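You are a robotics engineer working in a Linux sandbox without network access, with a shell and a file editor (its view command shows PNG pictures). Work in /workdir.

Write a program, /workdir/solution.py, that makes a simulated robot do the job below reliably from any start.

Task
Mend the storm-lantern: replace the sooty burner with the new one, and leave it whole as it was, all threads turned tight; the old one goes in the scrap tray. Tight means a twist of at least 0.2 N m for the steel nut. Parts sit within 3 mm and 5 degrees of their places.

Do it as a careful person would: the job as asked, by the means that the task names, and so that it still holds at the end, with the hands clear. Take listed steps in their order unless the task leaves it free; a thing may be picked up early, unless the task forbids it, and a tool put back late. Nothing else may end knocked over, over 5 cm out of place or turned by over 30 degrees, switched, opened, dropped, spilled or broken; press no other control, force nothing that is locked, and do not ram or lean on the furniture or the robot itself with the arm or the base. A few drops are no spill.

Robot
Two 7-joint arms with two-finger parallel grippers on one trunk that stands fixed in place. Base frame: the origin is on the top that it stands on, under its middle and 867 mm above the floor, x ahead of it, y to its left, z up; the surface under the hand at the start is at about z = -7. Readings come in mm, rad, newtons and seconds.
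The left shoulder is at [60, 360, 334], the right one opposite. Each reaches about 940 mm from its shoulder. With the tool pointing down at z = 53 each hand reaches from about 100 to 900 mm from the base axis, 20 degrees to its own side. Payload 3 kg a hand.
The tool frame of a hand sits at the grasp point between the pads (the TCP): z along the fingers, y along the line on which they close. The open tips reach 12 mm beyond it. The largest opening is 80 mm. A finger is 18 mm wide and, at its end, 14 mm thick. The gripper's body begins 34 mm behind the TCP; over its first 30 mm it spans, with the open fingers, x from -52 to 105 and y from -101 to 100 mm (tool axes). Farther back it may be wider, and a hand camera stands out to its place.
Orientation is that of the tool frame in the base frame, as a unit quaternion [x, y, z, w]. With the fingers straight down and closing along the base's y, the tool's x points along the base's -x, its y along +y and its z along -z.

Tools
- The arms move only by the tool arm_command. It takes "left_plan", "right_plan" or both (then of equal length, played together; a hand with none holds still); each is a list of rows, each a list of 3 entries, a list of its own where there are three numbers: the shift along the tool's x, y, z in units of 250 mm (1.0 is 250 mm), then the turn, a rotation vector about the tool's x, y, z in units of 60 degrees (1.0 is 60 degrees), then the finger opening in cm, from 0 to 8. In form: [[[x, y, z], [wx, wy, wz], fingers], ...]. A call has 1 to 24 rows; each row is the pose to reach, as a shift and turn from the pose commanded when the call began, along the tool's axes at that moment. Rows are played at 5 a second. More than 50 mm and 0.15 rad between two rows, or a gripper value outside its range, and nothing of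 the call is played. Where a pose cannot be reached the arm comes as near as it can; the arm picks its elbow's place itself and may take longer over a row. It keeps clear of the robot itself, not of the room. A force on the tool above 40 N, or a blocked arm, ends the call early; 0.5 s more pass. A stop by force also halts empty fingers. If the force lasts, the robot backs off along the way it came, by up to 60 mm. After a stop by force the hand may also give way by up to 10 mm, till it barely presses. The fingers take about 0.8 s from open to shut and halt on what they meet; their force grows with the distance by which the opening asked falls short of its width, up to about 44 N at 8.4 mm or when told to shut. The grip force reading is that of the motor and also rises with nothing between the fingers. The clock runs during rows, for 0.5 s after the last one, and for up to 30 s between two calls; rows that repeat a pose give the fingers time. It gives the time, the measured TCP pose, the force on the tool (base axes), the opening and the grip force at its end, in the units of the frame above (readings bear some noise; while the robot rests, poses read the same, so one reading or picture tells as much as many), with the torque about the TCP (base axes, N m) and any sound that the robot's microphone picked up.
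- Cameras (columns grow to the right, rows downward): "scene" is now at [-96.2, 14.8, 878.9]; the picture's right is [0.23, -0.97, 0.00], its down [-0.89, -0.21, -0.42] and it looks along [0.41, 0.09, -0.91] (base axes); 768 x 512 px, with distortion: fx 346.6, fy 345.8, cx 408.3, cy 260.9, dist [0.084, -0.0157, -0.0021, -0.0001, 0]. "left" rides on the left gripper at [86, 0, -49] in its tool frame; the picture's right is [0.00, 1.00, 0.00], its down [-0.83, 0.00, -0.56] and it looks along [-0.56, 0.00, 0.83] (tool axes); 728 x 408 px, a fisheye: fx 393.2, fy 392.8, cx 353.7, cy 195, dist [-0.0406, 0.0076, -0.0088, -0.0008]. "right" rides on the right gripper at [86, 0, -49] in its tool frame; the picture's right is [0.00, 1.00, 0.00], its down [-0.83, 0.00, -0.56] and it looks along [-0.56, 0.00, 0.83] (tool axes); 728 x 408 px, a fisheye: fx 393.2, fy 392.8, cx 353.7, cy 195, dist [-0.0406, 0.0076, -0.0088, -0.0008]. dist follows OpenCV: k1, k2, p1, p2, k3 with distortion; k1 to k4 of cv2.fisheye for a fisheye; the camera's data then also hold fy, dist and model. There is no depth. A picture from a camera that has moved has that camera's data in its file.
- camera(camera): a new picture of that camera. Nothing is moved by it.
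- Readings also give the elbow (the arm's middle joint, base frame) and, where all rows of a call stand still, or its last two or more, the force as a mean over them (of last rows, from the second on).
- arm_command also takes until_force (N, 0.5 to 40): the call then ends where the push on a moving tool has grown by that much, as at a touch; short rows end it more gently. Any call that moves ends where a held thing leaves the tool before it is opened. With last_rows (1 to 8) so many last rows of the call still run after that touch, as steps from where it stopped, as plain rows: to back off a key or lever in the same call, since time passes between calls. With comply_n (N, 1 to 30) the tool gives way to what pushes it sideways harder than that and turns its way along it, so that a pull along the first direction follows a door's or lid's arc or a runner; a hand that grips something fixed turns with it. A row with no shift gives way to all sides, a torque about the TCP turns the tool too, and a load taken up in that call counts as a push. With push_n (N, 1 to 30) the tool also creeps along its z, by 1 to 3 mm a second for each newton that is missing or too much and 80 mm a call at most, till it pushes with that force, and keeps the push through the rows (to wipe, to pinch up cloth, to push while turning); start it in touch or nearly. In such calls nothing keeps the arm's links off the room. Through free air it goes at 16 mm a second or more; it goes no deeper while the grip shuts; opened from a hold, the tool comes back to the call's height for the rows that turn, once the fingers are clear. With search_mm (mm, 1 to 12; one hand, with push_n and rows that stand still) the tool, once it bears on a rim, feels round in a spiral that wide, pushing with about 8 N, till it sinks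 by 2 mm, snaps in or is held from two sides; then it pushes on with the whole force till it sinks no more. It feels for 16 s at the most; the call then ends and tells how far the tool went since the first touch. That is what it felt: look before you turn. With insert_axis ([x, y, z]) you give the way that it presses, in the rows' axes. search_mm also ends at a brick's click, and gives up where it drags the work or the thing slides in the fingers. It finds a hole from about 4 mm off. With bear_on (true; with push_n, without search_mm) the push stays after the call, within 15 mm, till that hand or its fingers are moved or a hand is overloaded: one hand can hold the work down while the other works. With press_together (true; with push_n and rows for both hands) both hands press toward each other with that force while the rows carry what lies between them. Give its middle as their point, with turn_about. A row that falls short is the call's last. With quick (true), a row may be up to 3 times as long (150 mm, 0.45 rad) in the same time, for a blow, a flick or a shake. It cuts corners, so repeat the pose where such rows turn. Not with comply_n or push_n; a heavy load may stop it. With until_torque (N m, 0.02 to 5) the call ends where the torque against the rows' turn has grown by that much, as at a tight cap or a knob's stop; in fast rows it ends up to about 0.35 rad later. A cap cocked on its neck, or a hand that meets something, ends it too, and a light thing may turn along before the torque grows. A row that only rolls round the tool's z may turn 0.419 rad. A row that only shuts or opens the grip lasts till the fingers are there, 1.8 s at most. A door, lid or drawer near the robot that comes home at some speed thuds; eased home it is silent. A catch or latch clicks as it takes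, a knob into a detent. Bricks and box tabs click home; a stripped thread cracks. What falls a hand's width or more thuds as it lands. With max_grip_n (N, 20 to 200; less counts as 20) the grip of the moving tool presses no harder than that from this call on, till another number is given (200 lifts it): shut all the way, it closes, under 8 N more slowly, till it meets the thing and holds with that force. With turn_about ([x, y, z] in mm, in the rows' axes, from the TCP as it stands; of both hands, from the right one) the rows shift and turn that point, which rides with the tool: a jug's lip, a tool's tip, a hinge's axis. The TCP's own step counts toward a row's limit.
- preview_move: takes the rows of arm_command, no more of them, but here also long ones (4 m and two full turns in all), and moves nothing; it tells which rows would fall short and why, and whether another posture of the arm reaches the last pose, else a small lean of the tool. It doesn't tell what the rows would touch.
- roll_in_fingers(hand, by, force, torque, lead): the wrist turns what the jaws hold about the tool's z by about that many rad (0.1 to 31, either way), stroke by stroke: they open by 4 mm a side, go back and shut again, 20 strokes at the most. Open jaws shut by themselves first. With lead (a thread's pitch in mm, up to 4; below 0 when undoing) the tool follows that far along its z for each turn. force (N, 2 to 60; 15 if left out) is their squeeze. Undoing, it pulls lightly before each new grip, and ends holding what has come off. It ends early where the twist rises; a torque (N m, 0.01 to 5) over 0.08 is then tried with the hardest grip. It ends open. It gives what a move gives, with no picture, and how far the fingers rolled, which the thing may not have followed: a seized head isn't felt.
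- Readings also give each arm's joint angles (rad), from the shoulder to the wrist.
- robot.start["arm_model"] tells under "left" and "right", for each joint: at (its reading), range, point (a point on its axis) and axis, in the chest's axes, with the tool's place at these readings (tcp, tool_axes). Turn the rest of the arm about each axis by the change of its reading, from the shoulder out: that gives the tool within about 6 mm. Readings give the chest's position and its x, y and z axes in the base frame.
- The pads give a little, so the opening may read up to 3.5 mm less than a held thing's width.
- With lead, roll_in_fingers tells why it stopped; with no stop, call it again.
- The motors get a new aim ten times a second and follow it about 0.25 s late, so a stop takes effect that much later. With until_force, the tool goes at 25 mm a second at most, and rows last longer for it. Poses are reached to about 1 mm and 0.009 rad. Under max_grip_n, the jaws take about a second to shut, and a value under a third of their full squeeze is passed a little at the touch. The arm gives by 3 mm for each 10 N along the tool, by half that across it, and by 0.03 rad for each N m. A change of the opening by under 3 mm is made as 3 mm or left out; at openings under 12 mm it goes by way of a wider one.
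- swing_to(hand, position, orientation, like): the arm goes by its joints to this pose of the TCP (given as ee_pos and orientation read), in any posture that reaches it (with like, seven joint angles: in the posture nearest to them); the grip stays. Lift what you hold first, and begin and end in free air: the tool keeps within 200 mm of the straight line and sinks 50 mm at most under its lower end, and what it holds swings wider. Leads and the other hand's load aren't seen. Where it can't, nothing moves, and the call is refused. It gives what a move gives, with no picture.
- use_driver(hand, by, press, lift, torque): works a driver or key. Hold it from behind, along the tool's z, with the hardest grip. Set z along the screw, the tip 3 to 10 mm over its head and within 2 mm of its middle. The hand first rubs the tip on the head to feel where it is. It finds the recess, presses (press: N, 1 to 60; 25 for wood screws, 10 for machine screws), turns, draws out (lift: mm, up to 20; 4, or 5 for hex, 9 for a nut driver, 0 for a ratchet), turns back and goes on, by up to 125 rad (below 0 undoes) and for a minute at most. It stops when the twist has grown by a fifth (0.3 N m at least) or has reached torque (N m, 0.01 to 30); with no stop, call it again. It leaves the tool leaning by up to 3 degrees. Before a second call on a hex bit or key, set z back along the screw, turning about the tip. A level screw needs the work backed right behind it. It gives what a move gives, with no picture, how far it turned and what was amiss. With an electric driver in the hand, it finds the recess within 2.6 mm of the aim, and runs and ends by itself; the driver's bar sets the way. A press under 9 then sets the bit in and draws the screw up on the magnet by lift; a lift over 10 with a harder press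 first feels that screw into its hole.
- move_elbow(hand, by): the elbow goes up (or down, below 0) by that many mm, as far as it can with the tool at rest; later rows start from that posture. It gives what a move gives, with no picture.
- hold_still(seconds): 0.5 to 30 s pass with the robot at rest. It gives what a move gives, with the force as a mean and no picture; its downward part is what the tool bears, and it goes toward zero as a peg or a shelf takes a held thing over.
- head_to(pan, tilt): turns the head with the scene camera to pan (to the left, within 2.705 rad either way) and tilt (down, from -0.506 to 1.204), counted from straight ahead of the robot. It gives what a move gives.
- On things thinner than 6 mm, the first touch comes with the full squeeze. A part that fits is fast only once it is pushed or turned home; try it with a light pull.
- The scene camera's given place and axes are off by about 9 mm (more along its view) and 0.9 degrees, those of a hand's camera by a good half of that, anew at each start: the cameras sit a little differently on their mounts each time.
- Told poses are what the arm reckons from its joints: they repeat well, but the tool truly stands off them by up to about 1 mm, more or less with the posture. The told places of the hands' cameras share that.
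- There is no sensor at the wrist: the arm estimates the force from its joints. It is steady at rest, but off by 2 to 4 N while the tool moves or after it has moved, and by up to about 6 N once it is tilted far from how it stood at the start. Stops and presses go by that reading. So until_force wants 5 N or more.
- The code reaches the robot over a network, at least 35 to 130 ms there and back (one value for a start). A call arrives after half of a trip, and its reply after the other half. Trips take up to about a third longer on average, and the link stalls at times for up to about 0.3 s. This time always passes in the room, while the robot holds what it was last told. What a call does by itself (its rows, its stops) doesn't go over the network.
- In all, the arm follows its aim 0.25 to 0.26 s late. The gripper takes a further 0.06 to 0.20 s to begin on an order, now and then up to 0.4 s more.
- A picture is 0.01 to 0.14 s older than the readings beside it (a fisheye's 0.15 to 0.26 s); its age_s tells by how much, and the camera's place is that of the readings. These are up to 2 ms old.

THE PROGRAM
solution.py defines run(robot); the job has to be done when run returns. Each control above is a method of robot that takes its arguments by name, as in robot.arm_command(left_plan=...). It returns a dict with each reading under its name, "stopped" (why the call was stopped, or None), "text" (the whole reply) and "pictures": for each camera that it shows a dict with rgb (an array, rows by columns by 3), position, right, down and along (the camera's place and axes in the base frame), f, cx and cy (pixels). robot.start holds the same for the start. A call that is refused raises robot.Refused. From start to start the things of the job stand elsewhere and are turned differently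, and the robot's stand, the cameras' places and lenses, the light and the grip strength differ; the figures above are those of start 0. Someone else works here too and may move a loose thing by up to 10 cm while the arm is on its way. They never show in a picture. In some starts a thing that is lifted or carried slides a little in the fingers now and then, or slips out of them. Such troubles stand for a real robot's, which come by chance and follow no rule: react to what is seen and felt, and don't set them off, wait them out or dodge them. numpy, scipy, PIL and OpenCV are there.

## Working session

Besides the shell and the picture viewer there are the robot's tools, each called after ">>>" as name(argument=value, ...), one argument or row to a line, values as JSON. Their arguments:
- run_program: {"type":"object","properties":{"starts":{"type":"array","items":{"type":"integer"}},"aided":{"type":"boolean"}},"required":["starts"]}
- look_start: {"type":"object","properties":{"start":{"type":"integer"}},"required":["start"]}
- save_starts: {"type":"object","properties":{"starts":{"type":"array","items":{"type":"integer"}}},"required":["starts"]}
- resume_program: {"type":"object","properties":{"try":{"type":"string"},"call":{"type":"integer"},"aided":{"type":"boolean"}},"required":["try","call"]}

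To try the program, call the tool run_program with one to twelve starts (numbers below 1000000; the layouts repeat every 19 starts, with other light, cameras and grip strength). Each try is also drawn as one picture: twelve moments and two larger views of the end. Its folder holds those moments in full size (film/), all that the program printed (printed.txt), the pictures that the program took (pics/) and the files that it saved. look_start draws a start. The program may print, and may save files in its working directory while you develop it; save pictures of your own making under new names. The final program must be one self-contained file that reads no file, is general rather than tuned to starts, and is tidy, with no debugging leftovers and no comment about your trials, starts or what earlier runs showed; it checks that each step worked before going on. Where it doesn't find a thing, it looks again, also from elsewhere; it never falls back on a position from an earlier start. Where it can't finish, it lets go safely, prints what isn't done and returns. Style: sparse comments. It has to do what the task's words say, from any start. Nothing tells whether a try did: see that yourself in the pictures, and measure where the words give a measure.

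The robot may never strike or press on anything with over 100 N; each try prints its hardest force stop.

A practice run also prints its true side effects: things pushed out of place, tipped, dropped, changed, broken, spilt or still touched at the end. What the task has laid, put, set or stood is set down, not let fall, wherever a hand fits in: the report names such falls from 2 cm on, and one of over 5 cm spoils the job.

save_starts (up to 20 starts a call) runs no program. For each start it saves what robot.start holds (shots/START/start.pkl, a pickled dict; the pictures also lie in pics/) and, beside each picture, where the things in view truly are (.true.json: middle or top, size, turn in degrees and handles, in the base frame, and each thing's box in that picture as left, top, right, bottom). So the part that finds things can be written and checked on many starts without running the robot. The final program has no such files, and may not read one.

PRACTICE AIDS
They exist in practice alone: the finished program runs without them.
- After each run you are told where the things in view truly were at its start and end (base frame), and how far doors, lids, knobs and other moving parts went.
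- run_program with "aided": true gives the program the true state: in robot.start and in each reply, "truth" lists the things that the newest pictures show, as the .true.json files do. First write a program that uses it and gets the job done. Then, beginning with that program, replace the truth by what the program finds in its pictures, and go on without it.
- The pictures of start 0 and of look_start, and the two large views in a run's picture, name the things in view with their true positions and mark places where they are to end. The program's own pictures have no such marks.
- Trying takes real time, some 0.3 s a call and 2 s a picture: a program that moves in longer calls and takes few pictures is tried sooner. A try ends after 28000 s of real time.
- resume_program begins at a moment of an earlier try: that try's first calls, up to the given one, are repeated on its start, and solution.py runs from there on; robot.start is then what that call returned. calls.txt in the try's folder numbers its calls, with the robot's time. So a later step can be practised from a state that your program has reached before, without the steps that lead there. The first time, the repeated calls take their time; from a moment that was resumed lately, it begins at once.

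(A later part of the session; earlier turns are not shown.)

```bash
cd /workdir && sed -n 1,330p src/d_job.py
```

```text
# ---------------------------------------------------------------- handling

SURE = 0.36  # the share of its outline that a thing has to show
STEEP = -.55  # the fingers point down by at least this much
TRIES = 14


class Handler:
    """Finds things, takes parts and puts them down."""

    def __init__(self, robot, things):
        self.arms, self.things, self.bench = [Arm(robot, 'left'), Arm(robot, 'right')], things, Bench()
        self.active, self.misfit = self.arms[0], 0

    @property
    def scene(self):
        return [thing for thing in self.things if not thing.lost and not getattr(thing.base, 'lost', False)]

    def others(self, thing):
        return [other for other in self.things if other.base is thing or other in self.scene and other is not thing]

    def obstacles(self, but=None):
        standing = [thing for thing in self.scene if thing is not but and thing.base not in self.arms]
        return np.concatenate([TRUNK] + [thing.points for thing in standing])

    def effort(self, arm, pose):
        if pose[2, 2] > STEEP or any(max(apart(pose, other)) < 25 for other in arm.refused):
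            return np.inf
        return arm.strain(pose) + (arm is not self.active)

    def crowding(self, arm, pose, gap, points):
        corners = carry(pose, CORNERS)
        gaps = np.r_[hand_gaps(pose, gap, points), (corners[:, 2] - self.bench.level(corners[:, :2])).min()]
        if gaps.min() < 1.2:
            return np.inf
        links = arm.link_gap(pose, points[len(TRUNK):])
        clutter = min(*hand_gaps(pose, gap, self.bench.clutter), arm.link_gap(pose, self.bench.clutter))
        return (4 / gaps).sum() + 20 * np.exp(-links / 9) + 18 * np.exp(-clutter / 22)

    def choose(self, options, gap, points):
        """Of options (extra cost, arm, hand pose), the one of least cost in all, with that cost."""
        best = np.inf, None, None
        rated = [(extra + self.effort(arm, pose), arm, pose) for extra, arm, pose in options if extra < np.inf]
        for cost, arm, pose in sorted(rated, key=FIRST):
            if cost >= best[0]:
                break
            cost += self.crowding(arm, pose, gap, points)
            if cost < best[0]:
                best = cost, arm, pose
        return best

    def travel(self, arm, goal, target=None):
        """With the other arm parked, go to the goal; a target is where the hand is to go from there."""
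        self.active, arm.parked, arm.target = arm, False, goal if target is None else target
        for other in self.arms:
            if other is not arm:
                self.park(other)
        far = self.cross(arm, goal)
        arm.straighten(.35 if far else .9)
        if far and not arm.can_reach(goal, arm.target):
            arm.refuse('the arm cannot get there')
        if max(apart(arm.aim, goal)) > 2:
            arm.move(goal, step=30)

    def park(self, arm):
        if not arm.parked:
            self.cross(arm, arm.rest)
            arm.tuck()

    def cross(self, arm, goal):
        """Go up and over to above the goal, no higher than things demand; tell whether that was far."""
        things, blocks = self.obstacles(), arm.blocks()
        points = np.r_[things, self.bench.clutter]
        way = max(apart(raised(arm.aim, (goal - arm.aim)[2, 3]), goal))
        if way < 4:
            return False
        least = 240 if len(self.scene) < len(self.things) else 170 if way > 60 else -np.inf
        z = max(min(arm.aim[2, 3], goal[2, 3]), least + (arm.load.height if arm.load else 0))
        while True:
            up, over = (raised(pose, max(z - pose[2, 3], 0)) for pose in (arm.aim, goal))
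            if z > 380 or all(hand_gaps(pose, arm.gap, points, blocks).min() > 14
                              and arm.link_gap(pose, things[len(TRUNK):]) > 25 for pose in arm.path(up, over, step=20)):
                break
            z += 20
        for pose in (up, over):
            if max(apart(arm.aim, pose)) > 2:
                arm.move(pose, step=30 if arm.load else 45)
        return way > 20

    def survey(self, shift=0):
        views = []
        for arm in sorted(self.arms, key=lambda arm: arm is not self.active):
            for y in () if arm.load else (160, 480) if arm is self.active else (480, 160):
                self.travel(arm, hand_pose((344 + 50 * abs(shift), y * arm.sign + 70 * shift, 390), 25 * shift, 30))
                views.append(arm.snap())
        return views

    def look_at(self, thing):
        """A picture from close by of where the thing is thought to be, if a free hand can take one."""
        target, others = np.r_[thing.centre[:2], thing.points[:, 2].max()], self.others(thing)

        def hidden(eye):
            return np.any([solid.cut(carry(inv(other.world), thing.points[::12]), carry(inv(other.world), eye))[0]
                           for other in others if other.base is not thing for solid in other.solids], axis=0).mean()

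        options = []
        for arm, yaw, pitch, distance in product(self.arms, range(0, 360, 20), (-20, 0, 25, 50), (130, 185, 240)):
            pose = backed(hand_pose(target, yaw, pitch), distance)
            if not arm.load and self.effort(arm, pose) < np.inf:
                options.append((distance / 30 + 15 * hidden((pose @ arm.camera.pose)[:3, 3]), arm, pose))
        _, arm, pose = self.choose(options, 80, self.obstacles(thing))
        if arm is None:
            return []
        arm.gap = 80
        self.travel(arm, pose)
        return [arm.snap()]

    def locate(self, thing, views=None):
        """Look for a thing where it was last, then all over the table; only a close look settles it."""
        for shift in (0, 1, -1):
            dismissed = []
            for _ in range(4):
                if thing.pose is not None:
                    place, close = thing.bulk, self.look_at(thing)
                    seen = close and find(close, thing, self.others(thing), self.bench, dismissed) > SURE
                    if seen and norm(thing.bulk - place) < 60:
                        thing.lost = False
                        if isinstance(thing, Part) and thing.seated:
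                            thing.attach(thing.home)
                        return
                    dismissed.append(place)
                    if seen:
                        continue
                views = views or self.survey(shift)
                if not find(views, thing, self.others(thing), self.bench, dismissed):
                    thing.pose = None
            views = None
        raise Failure(f'the {thing.name} was not found')

    def watch(self, arm, thing):
        """Bring what the hand holds, a thing and what it stands on up to date with a new picture."""
        views = [arm.snap()]
        if arm.load:
            self.follow_load(views, arm.load)
        if thing.base is None:
            self.follow(views, thing)
        elif thing is not arm.load:
            self.follow(views, thing.base)
            if track(views, thing, thing.spread(1, 2), self.scene) < SURE / 2:
                thing.attach(None)
                thing.lost = True
                raise Setback(f'the {thing.name} is not in its place')

    def follow(self, views, thing):
        before, rise = thing.pose, 2
        if thing.solids is TANK and abs(self.bench.top - before[2, 3]) < 5:
            thing.pose, rise = raised(before, self.bench.top - before[2, 3]), .1
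        if track(views, thing, thing.spread(3, rise), self.scene) < SURE:
            thing.lost, thing.pose = True, before
            if find(views, thing, self.others(thing), self.bench) < SURE:
                thing.pose = before
            raise Setback(f'the {thing.name} is not where it was')
        if max(apart(before, thing.pose)) > 8:
            raise Setback(f'the {thing.name} has moved')

    def follow_load(self, views, part):
        """A held part may slide, or swivel between the pads."""
        held = part.pose
        best, spread = (SURE / 2, held), (4, .1, 2 if part.paint == 'glass' else 4, .3, 6, .3 if part.round else 4)
        for angle in sorted(range(-90, 91, 15), key=abs):
            part.pose = frame(turn=(0, angle, 0)) @ held
            best = max(best, (track(views, part, spread, self.scene) - .1 * bool(angle), part.pose), key=FIRST)
            if best[0] > SURE:
                break
        part.pose = best[1]
        if apart(held, part.pose)[1] > 8:
            raise Setback(f'the {part.name} has turned in the fingers')

    def grasps(self, part, pose):
        """For each arm and way of holding the part at that pose: the least cost and the hand's pose."""
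        points, found = np.r_[self.obstacles(part), carry(pose, part.cloud)], {}
        floor = carry(pose, part.cloud)[:, 2].min()
        if not part.round:
            ways = [(0,), (180,)]
        elif abs(pose[2, 2]) > .95:
            ways = [range(0, 360, 6)]
        else:
            ways = [bearing(pose[2]) + np.array([0, 180])]
        for (way, spins), bend in product(enumerate(ways), range(-180, 180, 10)):
            hands = [pose @ hand_pose(UP * (part.waist if bend else part.height), spin, bend) for spin in spins]
            hands = [raised(hand, max(floor + 2 - carry(hand, CORNERS[:8])[:, 2].min(), 0)) for hand in hands]
            for arm in self.arms:
                cost, _, hand = self.choose([(0, arm, hand) for hand in hands], part.gap, points)
                if hand is not None:
                    found[arm, bend, way] = cost, hand
        return found

    def rests(self, part, grasp):
        """The tilts at which a part can be set down from that grasp, the most upright first."""
        grasp = frame(turn=UP * (90 - bearing(grasp[:, 1]))) @ grasp
        hands = {s * tilt: part.resting(s * tilt, 0) @ grasp for tilt in part.tilts for s in (1, -1)}
        return [tilt for tilt, hand in hands.items() if hand[2, 2] < STEEP and carry(hand, CORNERS)[:, 2].min() > 1.2]

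    def take(self, part, goal=None):
        """Pick the part up so that it can be put at the goal, or else set down more handily."""
        self.unload()
        onward, options = {} if goal is None else self.grasps(part, goal), []
        detour = 20 + min((cost for cost, _ in onward.values()), default=0)
        for key, (cost, hand) in self.grasps(part, part.world).items():
            if key in onward:
                options.append((cost + onward[key][0], key[0], hand))
            for tilt in self.rests(part, inv(part.world) @ hand)[:1]:
                options.append((cost + detour + abs(tilt), key[0], hand))
        if not options:
            self.make_way(part)
            self.stuck(f'no hand can get at the {part.name}')
        _, arm, hand = min(options, key=FIRST)
        self.close_in(arm, part, hand)
        arm.grip(part)
        self.lift(arm, part)

    def unload(self):
        for arm in self.arms:
            if arm.load:
                self.set_aside(arm.load)

    def make_way(self, part):
        """Move a bigger part that stands close by."""
        near = [other for other in self.others(part) if isinstance(other, Part) and other.base is None
                and other.width > part.width and norm((other.bulk - part.bulk)[:2]) < 130]
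        if near:
            self.take(min(near, key=lambda other: norm(other.bulk - part.bulk)))
            self.unload()

    def stuck(self, trouble):
        """With no way left, those that were given up get another chance."""
        for arm in self.arms:
            arm.refused.clear()
        raise Setback(trouble)

    def close_in(self, arm, part, hand):
        """Bring the open fingers round the part, looking from above what it stands on and from close by."""
        grasp, arm.gap = inv(part.world) @ hand, part.gap
        above = part.base.top - carry(part.pose, UP * part.height)[2] if part.base else 0
        for rise in (above + 5, 0) if above > 10 else (0,):
            self.travel(arm, raised(backed(part.world @ grasp, 36), rise), part.world @ grasp)
            self.watch(arm, part)
        arm.settle(backed(part.world @ grasp, 22))
        arm.creep(part.world @ grasp)

    def lift(self, arm, part):
        """Draw the gripped part up, and see that what it sat on stays behind."""
        home, start = part.base, arm.aim
        arm.hold(part)
        arm.move(raised(start, part.depth + 4), step=4)
        if home and track([arm.snap()], home, home.spread(3, .1), self.scene) < SURE:
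            arm.move(start, step=4)
            self.release(arm, home)
            raise Setback(f'the {part.name} did not come free')

    def spare_places(self, part, tilt):
        """Poses for the part on free wood on or near the board, with their costs."""
        room = self.bench.room(self.others(part))
        spots, space = GRID[::5, ::5].reshape(-1, 2), room[::5, ::5].ravel()
        edge, foot = self.bench.overhang(spots), max(part.width, part.top * bool(tilt)) / 2
        costs = (norm(spots - part.centre[:2], axis=1) / 120 + edge.clip(0) / 50
                 + (25 + .7 * part.top + part.radius - space).clip(0) / 15)
        free = (spots[:, 0] > 200 + np.abs(spots[:, 1]) / 4) & (np.minimum(space, np.abs(edge)) > foot + 9)
        rests = [part.resting(tilt, yaw) for yaw in range(0, 360, 30)]
        for k, rest in product(np.flatnonzero(free)[costs[free].argsort()[:180]], rests):
            pose = frame((*spots[k], self.bench.level(spots[k]))) @ rest
            if sample(room, cells(carry(pose, part.cloud))[None]).min() > 10:
                yield costs[k] + apart(pose, part.world)[1] / 400, pose

    def set_aside(self, part, goal=None):
        """Put the held part where it can be taken again: by the same hand, or by one that gets it to the goal."""
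        arm, points, best = part.base, self.obstacles(), (np.inf, None)
        takers = [(0, arm)] if goal is None else [(cost, key[0]) for key, (cost, _) in self.grasps(part, goal).items()]
        least = min((cost for cost, _ in takers), default=0)
        takers = {taker: cost - least for cost, taker in sorted(takers, key=lambda pair: -pair[0])}
        for tilt in self.rests(part, inv(part.pose)):
            for cost, pose in self.spare_places(part, tilt):
                if cost < best[0]:
                    cost += self.choose([(0, arm, pose @ inv(part.pose))], part.gap, points)[0]
                if cost < best[0]:
                    again = [(takers[taker], taker, pose @ hand_pose(UP * part.height, spin))
                             for taker in takers for spin in range(0, 360, 90 if part.round and not tilt else 180)]
                    cost += min(self.choose(again, part.gap, points)[0], 16) / 2
                if cost < best[0]:
                    best = cost, pose
            if best[1] is not None:
                return self.set_down(part, best[1] @ inv(part.pose), None)
        part.pose = arm.grasp  # the table will right a part that has swivelled
        self.stuck(f'there is no room for the {part.name}')

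    def set_down(self, part, hand, home):
        """Lower the part till it bears on the table or the tray."""
        arm, place = part.base, inv(world_of(home)) @ hand @ part.pose
        self.travel(arm, raised(hand, 70), hand)
        self.watch(arm, home or part)
        hand = world_of(home) @ place @ inv(part.pose)
        arm.move(raised(hand, 24), step=20)
        if not arm.move(raised(hand, -16), step=2.5, until_force=7):
            arm.refuse(f'nothing took the weight of the {part.name}')
        # A touch that comes early by the same height twice in a row is the table's after all.
        before, self.misfit = self.misfit, arm.world[2, 3] - hand[2, 3]
        if self.misfit > 3 and abs(self.misfit - before) > 2:
            arm.move(raised(arm.aim, 20), step=10)
            arm.refuse(f'something lies under the {part.name}')
        self.release(arm, None)

    def release(self, arm, home):
        part = arm.load
        arm.let_go(home)
        arm.move(backed(arm.aim, 36), step=15)
        self.watch(arm, part)


# ---------------------------------------------------------------- the job

TIGHT = 0.22  # N m


class Repair(Handler):
    def __init__(self, robot):
        lantern = self.lantern = Thing('lantern', TANK, 160)
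        self.tray, self.nuts = Thing('scrap tray', TRAY), [Nut(lantern, x) for x in POSTS]
        self.hood = Part('hood', HOOD, lantern, (0, 0, 151.5), 26, 16.5, 16.5, 65, 80)
        self.chimney = Part('chimney', CHIMNEY, lantern, (0, 0, 49), 9, 101, 95, 55, 80, squeeze=20, tilts=(0, 90))
        self.sooty, self.new = (
```

```bash
cd /workdir && sed -n 331,560p src/d_job.py; cat build.sh pl.sh dev/hook.py dev/mock.py dev/ed.py dev/rp.py
```

```text
            Part(name, burner(paint, wick), lantern, (0, 0, 39), 10, 32, 20, 33, 48, tilts=(0, 51, 90, 121))
            for name, paint, wick in (('sooty burner', 'soot', None), ('new burner', 'brass', 'white')))
        fitted = [*self.nuts, self.hood, self.chimney, self.sooty]
        for part in fitted:
            part.pose, part.base, part.lost = raised(part.seat, -THREAD * (part in self.nuts)), self.lantern, False
        super().__init__(robot, [self.lantern, self.tray, self.new, *fitted])

    def steps(self):
        yield 'find the lantern, the tray and the new burner', self.get_bearings
        for nut in self.nuts:
            yield 'undo a nut and set it aside', partial(self.unscrew, nut)
        for part in (self.hood, self.chimney):
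            yield f'take the {part.name} off', partial(self.remove, part)
        yield 'put the sooty burner in the scrap tray', self.scrap
        for part in (self.new, self.chimney, self.hood):
            yield f'fit the {part.name}', partial(self.install, part)
        for nut in self.nuts:
            yield 'put a nut on and run it down', partial(self.run_down, nut)
        for nut in self.nuts[::-1]:
            yield 'tighten a nut', partial(self.tighten, nut)

    def attempt(self, step):
        """Repeat a step till it tells that it is done."""
        for arm in self.arms:
            arm.refused.clear()
        for _ in range(TRIES):
            try:
                for arm in self.arms:
                    arm.recover()
                for thing in self.things:
                    if thing.lost and thing.pose is not None:
                        self.locate(thing)
                if step():
                    return
            except (Setback, self.active.robot.Refused) as trouble:
                print(f'Trying again: {trouble}')
        raise Failure('it went wrong too often')

    def get_bearings(self):
        views = self.survey()
        self.locate(self.lantern, views)
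        for arm in sorted(self.arms, key=lambda arm: arm is not self.active):
            self.calibrate(arm)
        for thing in (self.new, self.tray):
            thing.lost = find(views, thing, self.others(thing), self.bench) == 0
        self.bench.chart(views, self.scene, self.lantern)
        for thing in (self.new, self.tray):
            self.locate(thing, views)
        return True

    def calibrate(self, arm):
        """Find how the camera sits on the hand, from looks at the lantern from all round."""
        views, target = [], self.lantern.centre
        away, middle = unit((target - arm.shoulder) * (1, 1, 0)), bearing(target - arm.shoulder) - 45 * arm.sign
        for turn, pitch in ((0, 25), (-60, 0), (-120, 0), (60, 0), (120, 0)):
            options = [(abs(slant - pitch) / 5 + abs(out) / 60 + rise / 50, arm,
                        backed(hand_pose(target + out * away, middle + turn, slant), 90 + rise))
                       for slant in (0, 25) for out in (0, 50, -50, 100) for rise in (0, 50)]
            _, _, pose = self.choose(options, 80, self.obstacles())
            if pose is not None:
                with suppress(Setback):
                    self.travel(arm, pose)
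                    views.append(arm.snap())
        mount = arm.camera.pose
        free = {self.lantern: (9, 9, 9, .01, .01, 9), arm.camera: (4, 4, 4, .6, .6, .6)}
        fit(views, free, self.scene, (18, 14) + COARSE)
        if len(views) < 3 or min(match([view], self.lantern, self.scene) for view in views) < SURE:
            arm.camera.pose, self.lantern.lost = mount, True
            raise Setback('the looks at the lantern do not agree')

    def remove(self, part):
        if part.base is self.lantern:
            self.take(part)
        self.unload()
        return True

    def scrap(self):
        part, floor = self.sooty, raised(self.tray.world, 4)
        if part.base is None and (np.abs(carry(inv(floor), part.centre)[:2]) < (48, 38)).all():
            return True
        if part.base not in self.arms:
            self.take(part, floor)
        options = [(0, part.base, turned(floor, spin) @ inv(part.pose)) for spin in range(0, 360, 10)]
        _, _, hand = self.choose(options, part.gap, self.obstacles())
        if hand is None:
            self.set_aside(part, floor)
        else:
            self.set_down(part, hand, self.tray)

    def install(self, part):
        if part.base is self.lantern:
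            return True
        if part.base is None:
            self.take(part, part.goal)
        arm, seat = part.base, part.goal
        options = [(0, arm, turned(seat, spin) @ inv(part.pose)) for spin in range(0, 360, 4 if part.round else 360)]
        _, _, hand = self.choose(options, part.gap, self.obstacles())
        if hand is None:
            self.set_aside(part, seat)
        else:
            self.insert(part, inv(self.lantern.world) @ hand @ part.pose)

    def insert(self, part, place):
        """Lower the held part into its place, feeling round a little where it lands too high."""
        def hand(x=0, y=0):
            return self.lantern.world @ place @ frame((x, y, 0)) @ inv(part.pose)

        arm = part.base
        for height in (max(part.depth + 45, self.lantern.top + 15 - place[2, 3]), part.depth + 10):
            self.travel(arm, raised(hand(), height), hand())
            self.watch(arm, self.lantern)
        for offset in ((0, 0), (1.1, 0), (-1.1, 0), (0, 1.1), (0, -1.1), (2.2, 0), (-2.2, 0)):
            home = hand(*offset)
            arm.settle(raised(home, part.depth + 2))
            arm.move(raised(home, -1), step=2, until_force=7)
            if arm.world[2, 3] - home[2, 3] < 4.5:
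                return self.release(arm, self.lantern)
            arm.move(raised(home, part.depth + 10), step=5)
            self.watch(arm, self.lantern)
        self.set_aside(part)
        raise Setback(f'the {part.name} did not go into its place')

    def stroke(self, nut):
        """The longest turn that one grip can give the nut: its angle, the arm, and its clockwise end."""
        points, options = self.obstacles(nut), []
        for pitch, arm in product((0, 20, -15, 30), self.arms):
            if pitch and any(option[0] > 170 for option in options):
                break
            middle = bearing(nut.centre - arm.shoulder) - 45 * arm.sign
            poses = [hand_pose(nut.centre, middle + 4 * k, pitch) for k in range(-37, 38)]
            free = [self.effort(arm, pose) + self.effort(arm, backed(pose, 36)) < np.inf
                    and hand_gaps(pose, nut.width, points).min() > 1 for pose in poses]
            for _, span in groupby(range(len(poses)), free.__getitem__):
                ends = [k for k in span if free[k] and hand_gaps(poses[k], nut.gap, points).min() > 1.2]
                if ends:
                    options.append((4 * (ends[-1] - ends[0]), arm, poses[ends[0]]))
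        if not any(option[0] > 30 for option in options):
            self.stuck('no hand can turn the nut')
        return max(options, key=lambda option: option[0] * (1.4 if option[1] is self.active else 1))

    def grip_nut(self, nut, sense, squeeze):
        """Grip the nut afresh for a turn in that sense; give the arm and the angle that it has room for."""
        angle, arm, hand = self.stroke(nut)
        hand = turned(hand, angle * (sense < 0))
        if apart(arm.aim, backed(hand, 36))[0] < 4:
            arm.revolve(arm.polar(hand)[5] - arm.polar(arm.aim)[5])
        self.close_in(arm, nut, hand)
        if abs(nut.sunk - nut.turns) > 1.5:
            nut.turns = nut.sunk
            raise Setback('the nut has not followed its thread')
        arm.grip(nut, squeeze)
        return arm, angle

    def leave_nut(self, arm, nut):
        arm.fingers(nut.gap)
        arm.move(backed(arm.aim, 36), step=20)

    def unscrew(self, nut):
        while nut.base is self.lantern:
            arm, angle = self.grip_nut(nut, 1, 200 if nut.turns > THREAD - .1 else 30)
            arm.revolve(angle, angle / 360)
            nut.wind(-angle / 360)
            if nut.turns > -.2:
                self.leave_nut(arm, nut)
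            else:
                self.lift(arm, nut)
        return self.remove(nut)

    def run_down(self, nut):
        if nut.base is not self.lantern:
            nut.turns = 0
            return self.install(nut)
        while nut.turns < THREAD - .15:
            arm, angle = self.grip_nut(nut, -1, 20)
            angle = min(angle, 360 * (THREAD - .1 - nut.turns))
            if nut.turns < 1.5:
                arm.move(raised(arm.aim, -.6))
            arm.revolve(-angle, -angle / 360)
            nut.wind(angle / 360)
            self.leave_nut(arm, nut)
        return True

    def tighten(self, nut):
        """Turn in short steps, pressing the lantern onto the table, till the twist has been felt for a while."""
        arm, angle = self.grip_nut(nut, -1, 200)
        arm.move(raised(arm.aim, -4))
        idle, stood, felt = arm.twist, self.lantern.pose, 0
        for _ in range(angle // 8):
            arm.revolve(-8, turn=4)
            felt += arm.twist - idle > TIGHT
            track([arm.snap()], self.lantern, self.lantern.spread(3, .1), self.scene)
            dragged = apart(stood, self.lantern.pose)[1] > 4
            if dragged or felt > 6:
                break
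        self.leave_nut(arm, nut)
        self.watch(arm, nut)
        return (dragged or felt > 3) and nut.sunk > THREAD - 1.5

    def finish(self):
        """Put down whatever is still held and take the hands away."""
        for _ in range(TRIES):
            with suppress(Setback):
                for arm in self.arms:
                    arm.recover()
                self.unload()
        for arm in 2 * self.arms:
            with suppress(Setback):
                self.park(arm)


def run(robot):
    job = Repair(robot)
    steps = list(job.steps())
    try:
        while steps:
            job.attempt(steps[0][1])
            steps.pop(0)
    except Failure as trouble:
        print(f'Stopped: {trouble}. Not done: ' + '; '.join(name for name, _ in steps))
    job.finish()
#!/bin/sh
cd /workdir; cat src/a_geom.py src/b_vision.py src/c_arm.py src/d_job.py "$@" > solution.py; python -m py_compile solution.py
#!/bin/sh
grep -v '^ *$' runs/$1/log.txt | sed "s/'hardest press[^']*',* *//; s/'stops so far[^']*',* *//; s/'stopped in row [0-9]* ([a-z]* hand): the force on the tool changed by.*/TOUCH/; s/stopped in row//" | grep -v '\[\]$' | sed 's/  */ /g; s/\[ /[/g; s/ \]/]/g' | cut -c1-${2:-210}


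# ======== dev hook
import pickle, time, traceback
np.set_printoptions(precision=1, suppress=True, linewidth=220)
LOG, STATE = [], dict(truth=[], clock=0, t0=time.time())
NAMES = {'lantern': ('red lantern tank', 92.7), 'hood': ('red lantern hood', 21.5), 'nut': ('steel nut', 7.5), 'chimney': ('glass chimney', 55), 'sooty burner': ('sooty burner', 23), 'new burner': ('new burner', 23), 'scrap tray': ('scrap tray', 11)}
def err(t):
    n, h = NAMES[t.name]
    if t.pose is None: return t.name + ' None'
    c = carry(t.world, UP * h)
    ts = sorted([x for x in STATE['truth'] if x['name'] == n and 'centre' in x], key=lambda x: norm(c - x['centre']))
    if not ts: return '%s at %s y%.1f t%.0f' % (t.name, c, bearing(t.world[:3, 0]), t.tilt)
    x = ts[0]
    return '%s %s err %s' % (t.name, np.array(x['centre'], int), c - x['centre']) + ('' if t.round else ' yaw %d e%.1f' % (x['yaw'], wrap(bearing(t.world[:3, 0]) - x['yaw'], 180))) + (' tilt %.0f/%d' % (t.tilt, x.get('tilt', 0)) if t.tilt > .6 or x.get('tilt') else '')
import builtins
OUT = open('log.txt', 'w')
def print(*a): builtins.print(*a, file=OUT, flush=True)
def say(*a): print('%6.1f' % STATE['clock'], *a)
class Spy:
    def __init__(s, r): s.r, s.start, s.Refused, s.n = r, r.start, r.Refused, 0
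    def __getattr__(s, name):
        def call(**k):
            s.n += 1
            try: rep = getattr(s.r, name)(**k)
            except s.Refused as e: say('REFUSED', name, str(e)[:150]); raise
            if rep.get('truth'): STATE['truth'] = rep['truth']
            STATE['clock'] = rep.get('clock', STATE['clock']); STATE['n'] = s.n
            if name == 'arm_command':
                side = 'left' if 'left_plan' in k else 'right'
                LOG.append(dict(kind='call', n=s.n, side=side, args=k, rep={a: b for a, b in rep.items() if a != 'pictures'}))
                extra = [l for l in rep['text'].split('\n') if not l.startswith(('clock', 'left_', 'right_', 'chest', 'head ', 'left joints', 'right joints', 'hardest press', 'stops so far'))]
                if extra or rep['stopped']: say('   #%d' % s.n, side, np.array(rep[side + '_ee_pos']), 'f', rep[side + '_wrist_force'], [e[:110] for e in extra])
            if name == 'swing_to': say('   swing', k['hand'][0], np.array(rep[k['hand'] + '_joint angles']), np.array(rep[k['hand'] + '_ee_pos'], int), rep['stopped'] or '')
            if name == 'preview_move' and 'fall short' in rep['text']: say('   preview', rep['text'][:200].replace('\n', ' '))
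            return rep
        return call
def wrap_method(cls, name, after):
    old = getattr(cls, name)
    def new(self, *a, **k):
        out = None
        try:
            out = old(self, *a, **k)
            return out
        finally:
            try: after(self, out, *a, **k)
            except Exception: traceback.print_exc()
    setattr(cls, name, new)
def state():
    j = STATE['job']
    return [(t.name, t.pose, getattr(t.base, 'name', getattr(t.base, 'side', None)), t.lost) for t in j.things]
def on_snap(arm, v):
    STATE['view'] = v
    LOG.append(dict(kind='pic', n=STATE['n'], side=arm.side, lens={k: x for k, x in v.lens.items() if k != 'rgb'}, tool=v.tool, camera=arm.camera.pose, opening=arm.opening, truth=STATE['truth'], before=state()))
def on_watch(j, out, arm, t, *a, **k):
    v = [STATE['view']]; [l for l in LOG if l['kind'] == 'pic'][-1]['after'] = state()
    ts = list(dict.fromkeys([x for x in (t.base, t, arm.load) if isinstance(x, Thing)]))
    say('  watch #%d' % STATE['n'], arm.side[0], ' | '.join('%s s%.2f' % (err(x), match(v, x, [x] + j.others(x))) + (' rel %s' % carry(x.pose, UP * x.height) if x.base else '') for x in ts))
wrap_method(Arm, 'snap', on_snap)
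wrap_method(Handler, 'watch', on_watch)
wrap_method(Handler, '__init__', lambda j, o, *a: STATE.update(job=j))
wrap_method(Handler, 'inspect', lambda j, o, t, *a: say(' inspect #%d' % STATE['n'], o, err(t), 's%.2f' % match([STATE['view']], t, [t] + j.others(t))))
wrap_method(Repair, 'calibrate', lambda j, o, arm: say(' calibrated', arm.side, arm.camera.pose[:3, 3], rotvec(arm.camera.pose), err(j.lantern)))
wrap_method(Repair, 'attempt', lambda j, o, step: say('DONE #%d' % STATE['n'], getattr(step, 'func', step).__name__, [getattr(a, 'name', a) for a in getattr(step, 'args', [])], 'real %.0f' % (time.time() - STATE['t0'])))
wrap_method(Bench, 'chart', lambda b, o, *a: LOG.append(dict(kind='bench', **vars(b))))
def on_grip(arm, o, part, *a):
    rep = [l for l in LOG if l['kind'] == 'call'][-1]['rep']
    say('  grip #%d' % STATE['n'], arm.side[0], arm.world[:3, 3], 'off', (arm.world - arm.aim)[:3, 3], 'yaw %.0f lean %.0f' % (arm.polar(arm.world)[5], norm(arm.polar(arm.world)[3:5])), 'w', arm.opening, 'gf', rep[arm.side + '_finger_force'], 'f', np.array(rep[arm.side + '_wrist_force']), 'elb %.0f' % rep[arm.side + '_elbow'][2], err(part))
wrap_method(Arm, 'grip', on_grip)
wrap_method(Arm, 'revolve', lambda arm, o, angle, *a, **k: arm.opening < 28 and say('  turn', angle, 'w', arm.opening, 'tz', arm.twist, [(int(x['centre'][2]), int(x['yaw'])) for x in STATE['truth'] if x['name'] in ('steel nut', 'red lantern tank')]))
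plain_run = run
def run(robot):
    try:
        plain_run(Spy(robot))
    except Exception:
        print(traceback.format_exc())
    finally:
        pickle.dump(LOG, open('log.pkl', 'wb'))
import pickle, sys, json, glob, time
exec(''.join(open('src/'+f).read() for f in ('a_geom.py','b_vision.py','c_arm.py','d_job.py')))
np.set_printoptions(precision=0, suppress=True, linewidth=200)
class Mock:
    class Refused(Exception): pass
    def __init__(s, n):
        s.start=pickle.load(open(f'shots/{n}/start.pkl','rb')); s.rep=dict(s.start); s.t=0; s.calls=0; s.pics=0
        s.T={}
        for f in glob.glob(f'shots/{n}/pics/*.true.json'):
            d=json.load(open(f)); d=d if isinstance(d,list) else d.get('things',d)
            for t in d: s.T[t['name']]=t
    def arm_command(s, left_plan=None, right_plan=None, until_force=None, **k):
        side='left' if left_plan else 'right'; rows=left_plan or right_plan; s.calls+=1; s.t+=.6+.2*len(rows)
        P=frame(s.rep[side+'_ee_pos'],Rotation.from_quat(s.rep[side+'_orientation']).as_rotvec(degrees=True)); Q=P
        for r in rows:
            N=P@frame(np.array(r[0])*250,np.array(r[1])*60); d,a=apart(Q,N); rv=rotvec(inv(Q)@N)
            assert d<=50 and (a<8.59 or a<24 and norm(rv[:2])<.05),(d,a,rv); Q=N
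        if until_force==7 and abs(P[2,3]-Q[2,3]-40)<.1: Q=raised(Q,16)
        s.rep[side+'_ee_pos']=Q[:3,3]; s.rep[side+'_orientation']=Rotation.from_matrix(Q[:3,:3]).as_quat()
        g=round(rows[-1][2]*10); s.rep[side+'_grip_width']=g+14 if g in (12,51,41,19) else g
        s.rep['stopped']='as much as was asked' if until_force==7 else None; s.rep['text']=''
        s.rep[side+'_ft_torque']=[0,0,.4*(g==12 and rows[-1][1][2]>.05)]
        return s.rep
    def preview_move(s, **k): assert len(list(k.values())[0])<=24; return dict(text='')
    def camera(s, camera): s.pics+=1; return s.start
    def hold_still(s, **k): return s.rep
    def swing_to(s, hand, position, orientation, like): s.rep[hand+'_ee_pos']=position; s.rep[hand+'_orientation']=orientation; s.rep[hand+'_joint angles']=like; return s.rep
    def move_elbow(s, **k): return s.rep
def fit(*a,**k): pass
def match(*a,**k): return 1
def find(views, thing, *a, **k):
    if thing.pose is None:
        if thing.name=='scrap tray': t=M.T['scrap']; thing.pose=frame(np.array(t.get('top',t.get('centre')))-UP*4,UP*t['yaw'])
        else:
            t,h=(M.T['red lantern tank'],92.7) if thing.name=='lantern' else (M.T['new burner'],23)
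            thing.pose=frame(t['centre'],UP*t['yaw'])@frame(turn=(0,t['tilt'],0))@frame(-UP*h)
    return 1
def track(*a,**k): return 1
def chart(s, views, scene, lantern):
    s.top=lantern.world[2,3]; s.table=s.top-9; s.board=frame(lantern.world[:3,3]); bare=(np.abs(s.overhang(GRID))>CELL)&~ON_ROBOT&(GRID[...,0]<500)
    s.room=CELL*cv2.distanceTransform(bare.astype(np.uint8),cv2.DIST_L2,5)
Bench.chart=chart
og,ol=Arm.grip,Arm.let_go
def tell(a,w,p):
    pitch=np.degrees(np.arcsin(a.aim[2,0])); m='%s%s:%s%s p%.0f'%(a.side[0],w,p.name[:4],a.aim[:2,3],pitch)+(' t%.0f'%p.tilt if p.tilt>3 else '')
    if out and out[-1][0]==m: out[-1][1]+=1
    else: out.append([m,1])
Arm.grip=lambda a,p,*x:(tell(a,'+',p),og(a,p,*x))[1]; Arm.let_go=lambda a,h:(tell(a,'-',a.load),ol(a,h))[1]
for n in map(int,sys.argv[1:]):
    M=Mock(n); out=[]; t0=time.time()
    try: run(M)
    finally: print(n,'cpu %.0f robot %.0f calls %d pics %d'%(time.time()-t0,M.t,M.calls,M.pics),' '.join(m.replace(' p0','').replace(' p-0','').replace('.','')+('x%d'%c if c>1 else '') for m,c in out))
def sub(f, a, b, n=1):
    s=open('src/'+f).read(); assert s.count(a)>=1,(f,a); assert n==0 or s.count(a)==n,(f,a,s.count(a)); open('src/'+f,'w').write(s.replace(a,b))
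def block(f, start, end, new):
    s=open('src/'+f).read(); i=s.index(start); j=s.index(end,i+1) if end else len(s); open('src/'+f,'w').write(s[:i]+new+s[j:])
A,B,C,D='a_geom.py','b_vision.py','c_arm.py','d_job.py'
import pickle, glob, sys, time
exec(''.join(open('src/'+f).read() for f in ('a_geom.py','b_vision.py','c_arm.py','d_job.py')))
from PIL import Image, ImageDraw
np.set_printoptions(precision=1, suppress=True, linewidth=200)
class Run:
    def __init__(s, name):
        s.log=pickle.load(open(f'runs/{name}/log.pkl','rb')); s.pics=[l for l in s.log if l['kind']=='pic']
        fs=sorted([f for f in glob.glob(f'runs/{name}/pics/*.png') if '/000_' not in f],key=lambda f:int(f.split('/')[-1].split('_')[0]))
        for l,f in zip(s.pics,fs): l['file']=f
        if len(fs)!=len(s.pics): print('pics',len(fs),len(s.pics))
        class R: start=pickle.load(open('shots/1/start.pkl','rb'))
        s.job=Repair(R); s.by={l['n']:l for l in s.pics}
        for l in s.log:
            if l['kind']=='bench': vars(s.job.bench).update(l)
    def state(s, st):
        j=s.job
        for t,(n,p,b,lost) in zip(j.things,st):
            t.pose,t.lost=p,lost; t.base={None:None,'lantern':j.lantern,'left':j.arms[0],'right':j.arms[1]}[b]
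    def view(s, l, when='before', final_cam=False):
        l=s.by[l] if isinstance(l,int) else l
        a=s.job.arms[l['side']=='right']; a.world=l['tool']; a.camera.pose=[p for p in s.pics if p['side']==l['side']][-1]['camera'] if final_cam else l['camera']
        s.state(l.get(when,l['before'])); s.arm=a
        for b in s.job.arms: b.load=next((t for t in s.job.things if t.base is b),None)
        rgb=cv2.imdecode(l['png'],1) if 'png' in l else np.array(Image.open(l['file']).convert('RGB'))
        v=View(dict(l['lens'],rgb=rgb),l['tool'],a.camera,l['opening']); v.l=l; return v
    def draw(s, v, things=None, rot=True):
        im=v.lens['rgb'].copy()
        for t in things if things is not None else s.job.scene:
            _,uv,nm,pt=outline(v,t,s.job.scene); _,w=nearest_edges(v,uv,nm,pt,1.5)
            for p,x in zip(uv,w): cv2.circle(im,tuple(np.round(p).astype(int)),1,(int(255*(1-x)),int(255*x),0),-1)
        return Image.fromarray(im).rotate(180*rot)
def sheet(ims,cols,sc=1,out='v/a.png'):
    ims=[i.resize((int(i.width*sc),int(i.height*sc)),Image.LANCZOS) for i in ims]; w=max(i.width for i in ims); h=max(i.height for i in ims)
    W=Image.new('RGB',(w*cols,h*((len(ims)+cols-1)//cols)))
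    for k,i in enumerate(ims): W.paste(i,((k%cols)*w,(k//cols)*h))
    W.save(out)
def bench_pic(r):
    V=[r.view(l,final_cam=True) for l in r.pics[:4]]; j=r.job
    r.state(next(l for l in r.pics if 'after' in l)['after']); B=j.bench=Bench(); B.chart(V,j.scene,j.lantern); r.B=B
    im=np.nan_to_num(np.dstack([top_view(V,[v.rgb[...,c] for v in V],B.table) for c in range(3)])); im2=im*.6; im2[...,1]+=(B.bare&(np.abs(B.overhang(GRID))>3))*90
    for p in B.clutter[::-1]:
        i,k=((p[:2]-GRID[0,0])/CELL).astype(int); im2[i:i+2,k:k+2]=(p[2]*.65,0,200)
    return Image.fromarray(np.hstack([im[::-1,::-1],im2[::-1,::-1]]).clip(0,255).astype(np.uint8))
```

```bash
cd /workdir && cat dev/e7.py dev/e8.py dev/t10.py dev/t8.py; ls runs | tail -30; ls dev
```

```text
import re
def fk(robot, side, q):
    m = robot.start['arm_model'][side]; T = np.eye(4)
    for a, a0, p, ax in zip(q, m['at'], m['point'], m['axis']):
        T = T @ frame(p, np.degrees(a - a0) * np.array(ax)) @ frame(-np.array(p))
    E = frame(m['tcp']); E[:3, :3] = np.array(m['tool_axes']).T
    return frame(robot.start['chest position']) @ T @ E
def run(robot):
    job = Repair(robot); L, R = job.arms
    job.travel(R, hand_pose((330, 100, 350), 110))
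    seen = set()
    def why(*goals):
        t = robot.preview_move(**R.plan(R.path(R.aim, *goals, step=180, turn=45)))['text']
        if 'fall short' not in t: return 'ok'
        m = re.search(r': ([^:;]*); short by ([\d.]+) mm', t)
        if m[1] not in seen: seen.add(m[1]); print(t[:400])
        return m[1].split()[-2][:3] + '%.0f' % float(m[2]) + ('' if 'no clear posture' in t else '*')
    for q1, q2, q3 in ((-.4, -.1, -.1), (0, -.3, -1.1), (.3, -.3, -1.4), (.65, -.3, -1.75), (.65, -.8, -1.75), (1., -.5, -2.1)):
        q = [q1, q2, q3, 1.9, q2 * .9 * (q3 < -1), 1.2, -.5]; P = fk(robot, 'left', q)
        try: rep = robot.swing_to(hand='left', position=P[:3, 3].tolist(), orientation=Rotation.from_matrix(P[:3, :3]).as_quat().tolist(), like=q)
        except robot.Refused as e: print(e); continue
        print(rep['clock'], P[:3, 3].round(), P[:3, 2].round(2), rep['left_joint angles'], rep['left_elbow'])
        for xy, z in (((214, 244), 186), ((200, 260), 186), ((293, 372), 80), ((243, 342), 36)):
            print('  ', xy, *[why(hand_pose((*xy, 260), yaw), hand_pose((*xy, z), yaw)) for yaw in (-20, 25, 70, 115, 160, 205, 250)])

def probe(job, nut, press):
    arm, angle = job.grip_nut(nut, 1, 200)
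    y0 = lambda: [x['yaw'] for x in sorted([x for x in STATE['truth'] if x['name'] == 'steel nut'], key=lambda x: norm(nut.centre - x['centre']))[:1] + [x for x in STATE['truth'] if x['name'] == 'red lantern tank']]
    a = y0()
    arm.revolve(32, turn=8); job.leave_nut(arm, nut)
    arm, angle = job.grip_nut(nut, -1, 200)
    arm.move(raised(arm.aim, -press))
    L = job.lantern; track([arm.snap()], L, L.spread(3, .1), job.scene); P = L.pose
    for k in range(12):
        rep = [l for l in LOG if l['kind'] == 'call'][-1]['rep']; b = y0(); h = arm.robot.hold_still(seconds=.5)
        say('T press', press, 'cmd', 32 - 8 * k, 'nut %.0f lant %.0f' % (wrap(b[0] - b[-1] - a[0] + a[-1]), b[-1] - a[-1]), 'seen %.1f' % apart(P, L.pose)[1], 'tz', arm.twist, h[arm.side + '_ft_torque'][2], 'f', rep[arm.side + '_wrist_force'], 'gf', rep[arm.side + '_finger_force'], 'w', arm.opening, 'dz %.1f' % (arm.world - arm.aim)[2, 3], 'lag %.2f' % rotvec(arm.world @ inv(arm.aim))[2])
        if apart(P, L.pose)[1] > 8: break
        arm.revolve(-8, turn=4)
        track([arm.snap()], L, L.spread(3, .1), job.scene)
    arm.move(raised(arm.aim, press)); job.leave_nut(arm, nut); job.watch(arm, nut)
    b = y0(); say('T end nut %.0f' % wrap(b[0] - b[-1] - a[0] + a[-1]))
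    return True
def steps(job):
    yield 'a', job.get_bearings
    yield 'b', partial(probe, job, job.nuts[0], 0)
    yield 'b', partial(probe, job, job.nuts[1], 4)
    job.sooty = job.new
    yield 'c', job.scrap
Repair.steps = steps; Repair.name = 'job'
exec(open('dev/rp.py').read())
ims=[]
for name in sys.argv[1:]:
    r=Run(name); bench_pic(r); V=[r.view(l,final_cam=True) for l in r.pics[:4]]; j=r.job; B=r.B
    r.state(next(l for l in r.pics if 'after' in l)['after'])
    tones = [view.tones(j.scene) for view in V]
    odd = [morph(morph((np.abs(t @ HUE) > .06) | (np.abs(t[..., 1]) > .2) | (t[..., 2] < -.9), cv2.MORPH_OPEN, 1), cv2.MORPH_CLOSE, 8) + 0 * t[..., 0] for t in tones]
    tones=[np.where(o[..., None] == 0, t, np.nan) for t, o in zip(tones, odd)]
    a=top_view(V, [-np.clip(t @ HUE, -.035, .025) for t in tones], B.top)*4000+110
    b=top_view(V, [t[..., 2] - cv2.GaussianBlur(t[..., 2], (25, 25), 8) for t in tones], B.top)*900+128
    a,b=[np.dstack([x,x,x]) for x in (a,b)]; a[np.abs(B.overhang(GRID))<2]=(255,0,0)
    ims.append(Image.fromarray(np.hstack([a[::-1,::-1],b[::-1,::-1]])[45:].clip(0,255).astype(np.uint8)))
sheet(ims,1,2)
exec(open('dev/rp.py').read())
r=Run(sys.argv[1]); name=sys.argv[2]; last=None
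for l in r.log:
    if l['kind']=='bench': continue
    tr=l.get('truth') or l.get('rep',{}).get('truth') or []
    for x in tr:
        if x['name']==name and 'centre' in x:
            cur=np.r_[x['centre'],x['yaw']/3,x.get('tilt',0)/2]
            if last is None or np.abs(cur-last).max()>1.1: print(l['n'],x['centre'],x['yaw'],x.get('tilt')); last=cur
009_start5
010_start1
010_start13
010_start5
011_start1
012_start4
013_start4
014_start1
014_start11
014_start5
015_start11
015_start15
015_start16
015_start2
015_start27
015_start4
016_start19
016_start21
016_start22
016_start23
016_start25
016_start26
016_start28
016_start29
016_start31
016_start34
016_start35
016_start36
017_start19
018_start19
bench_19.pkl
bench_21.pkl
bench_22.pkl
bench_23.pkl
bench_25.pkl
bench_26.pkl
bench_28.pkl
bench_29.pkl
bench_31.pkl
bench_34.pkl
bench_35.pkl
bench_36.pkl
col.py
col2.py
dbg.py
dims.pkl
dims.py
e1.py
e2.py
e3.py
e4.py
e5.py
e6.py
e7.py
e8.py
ed.py
fitdims.py
hook.py
lib0.py
lib1.py
mock.py
rp.py
src_016
t1.py
t10.py
t11.py
t2.py
t3.py
t4.py
t5.py
t6.py
t7.py
t8.py
t9.py
vis0.py
```

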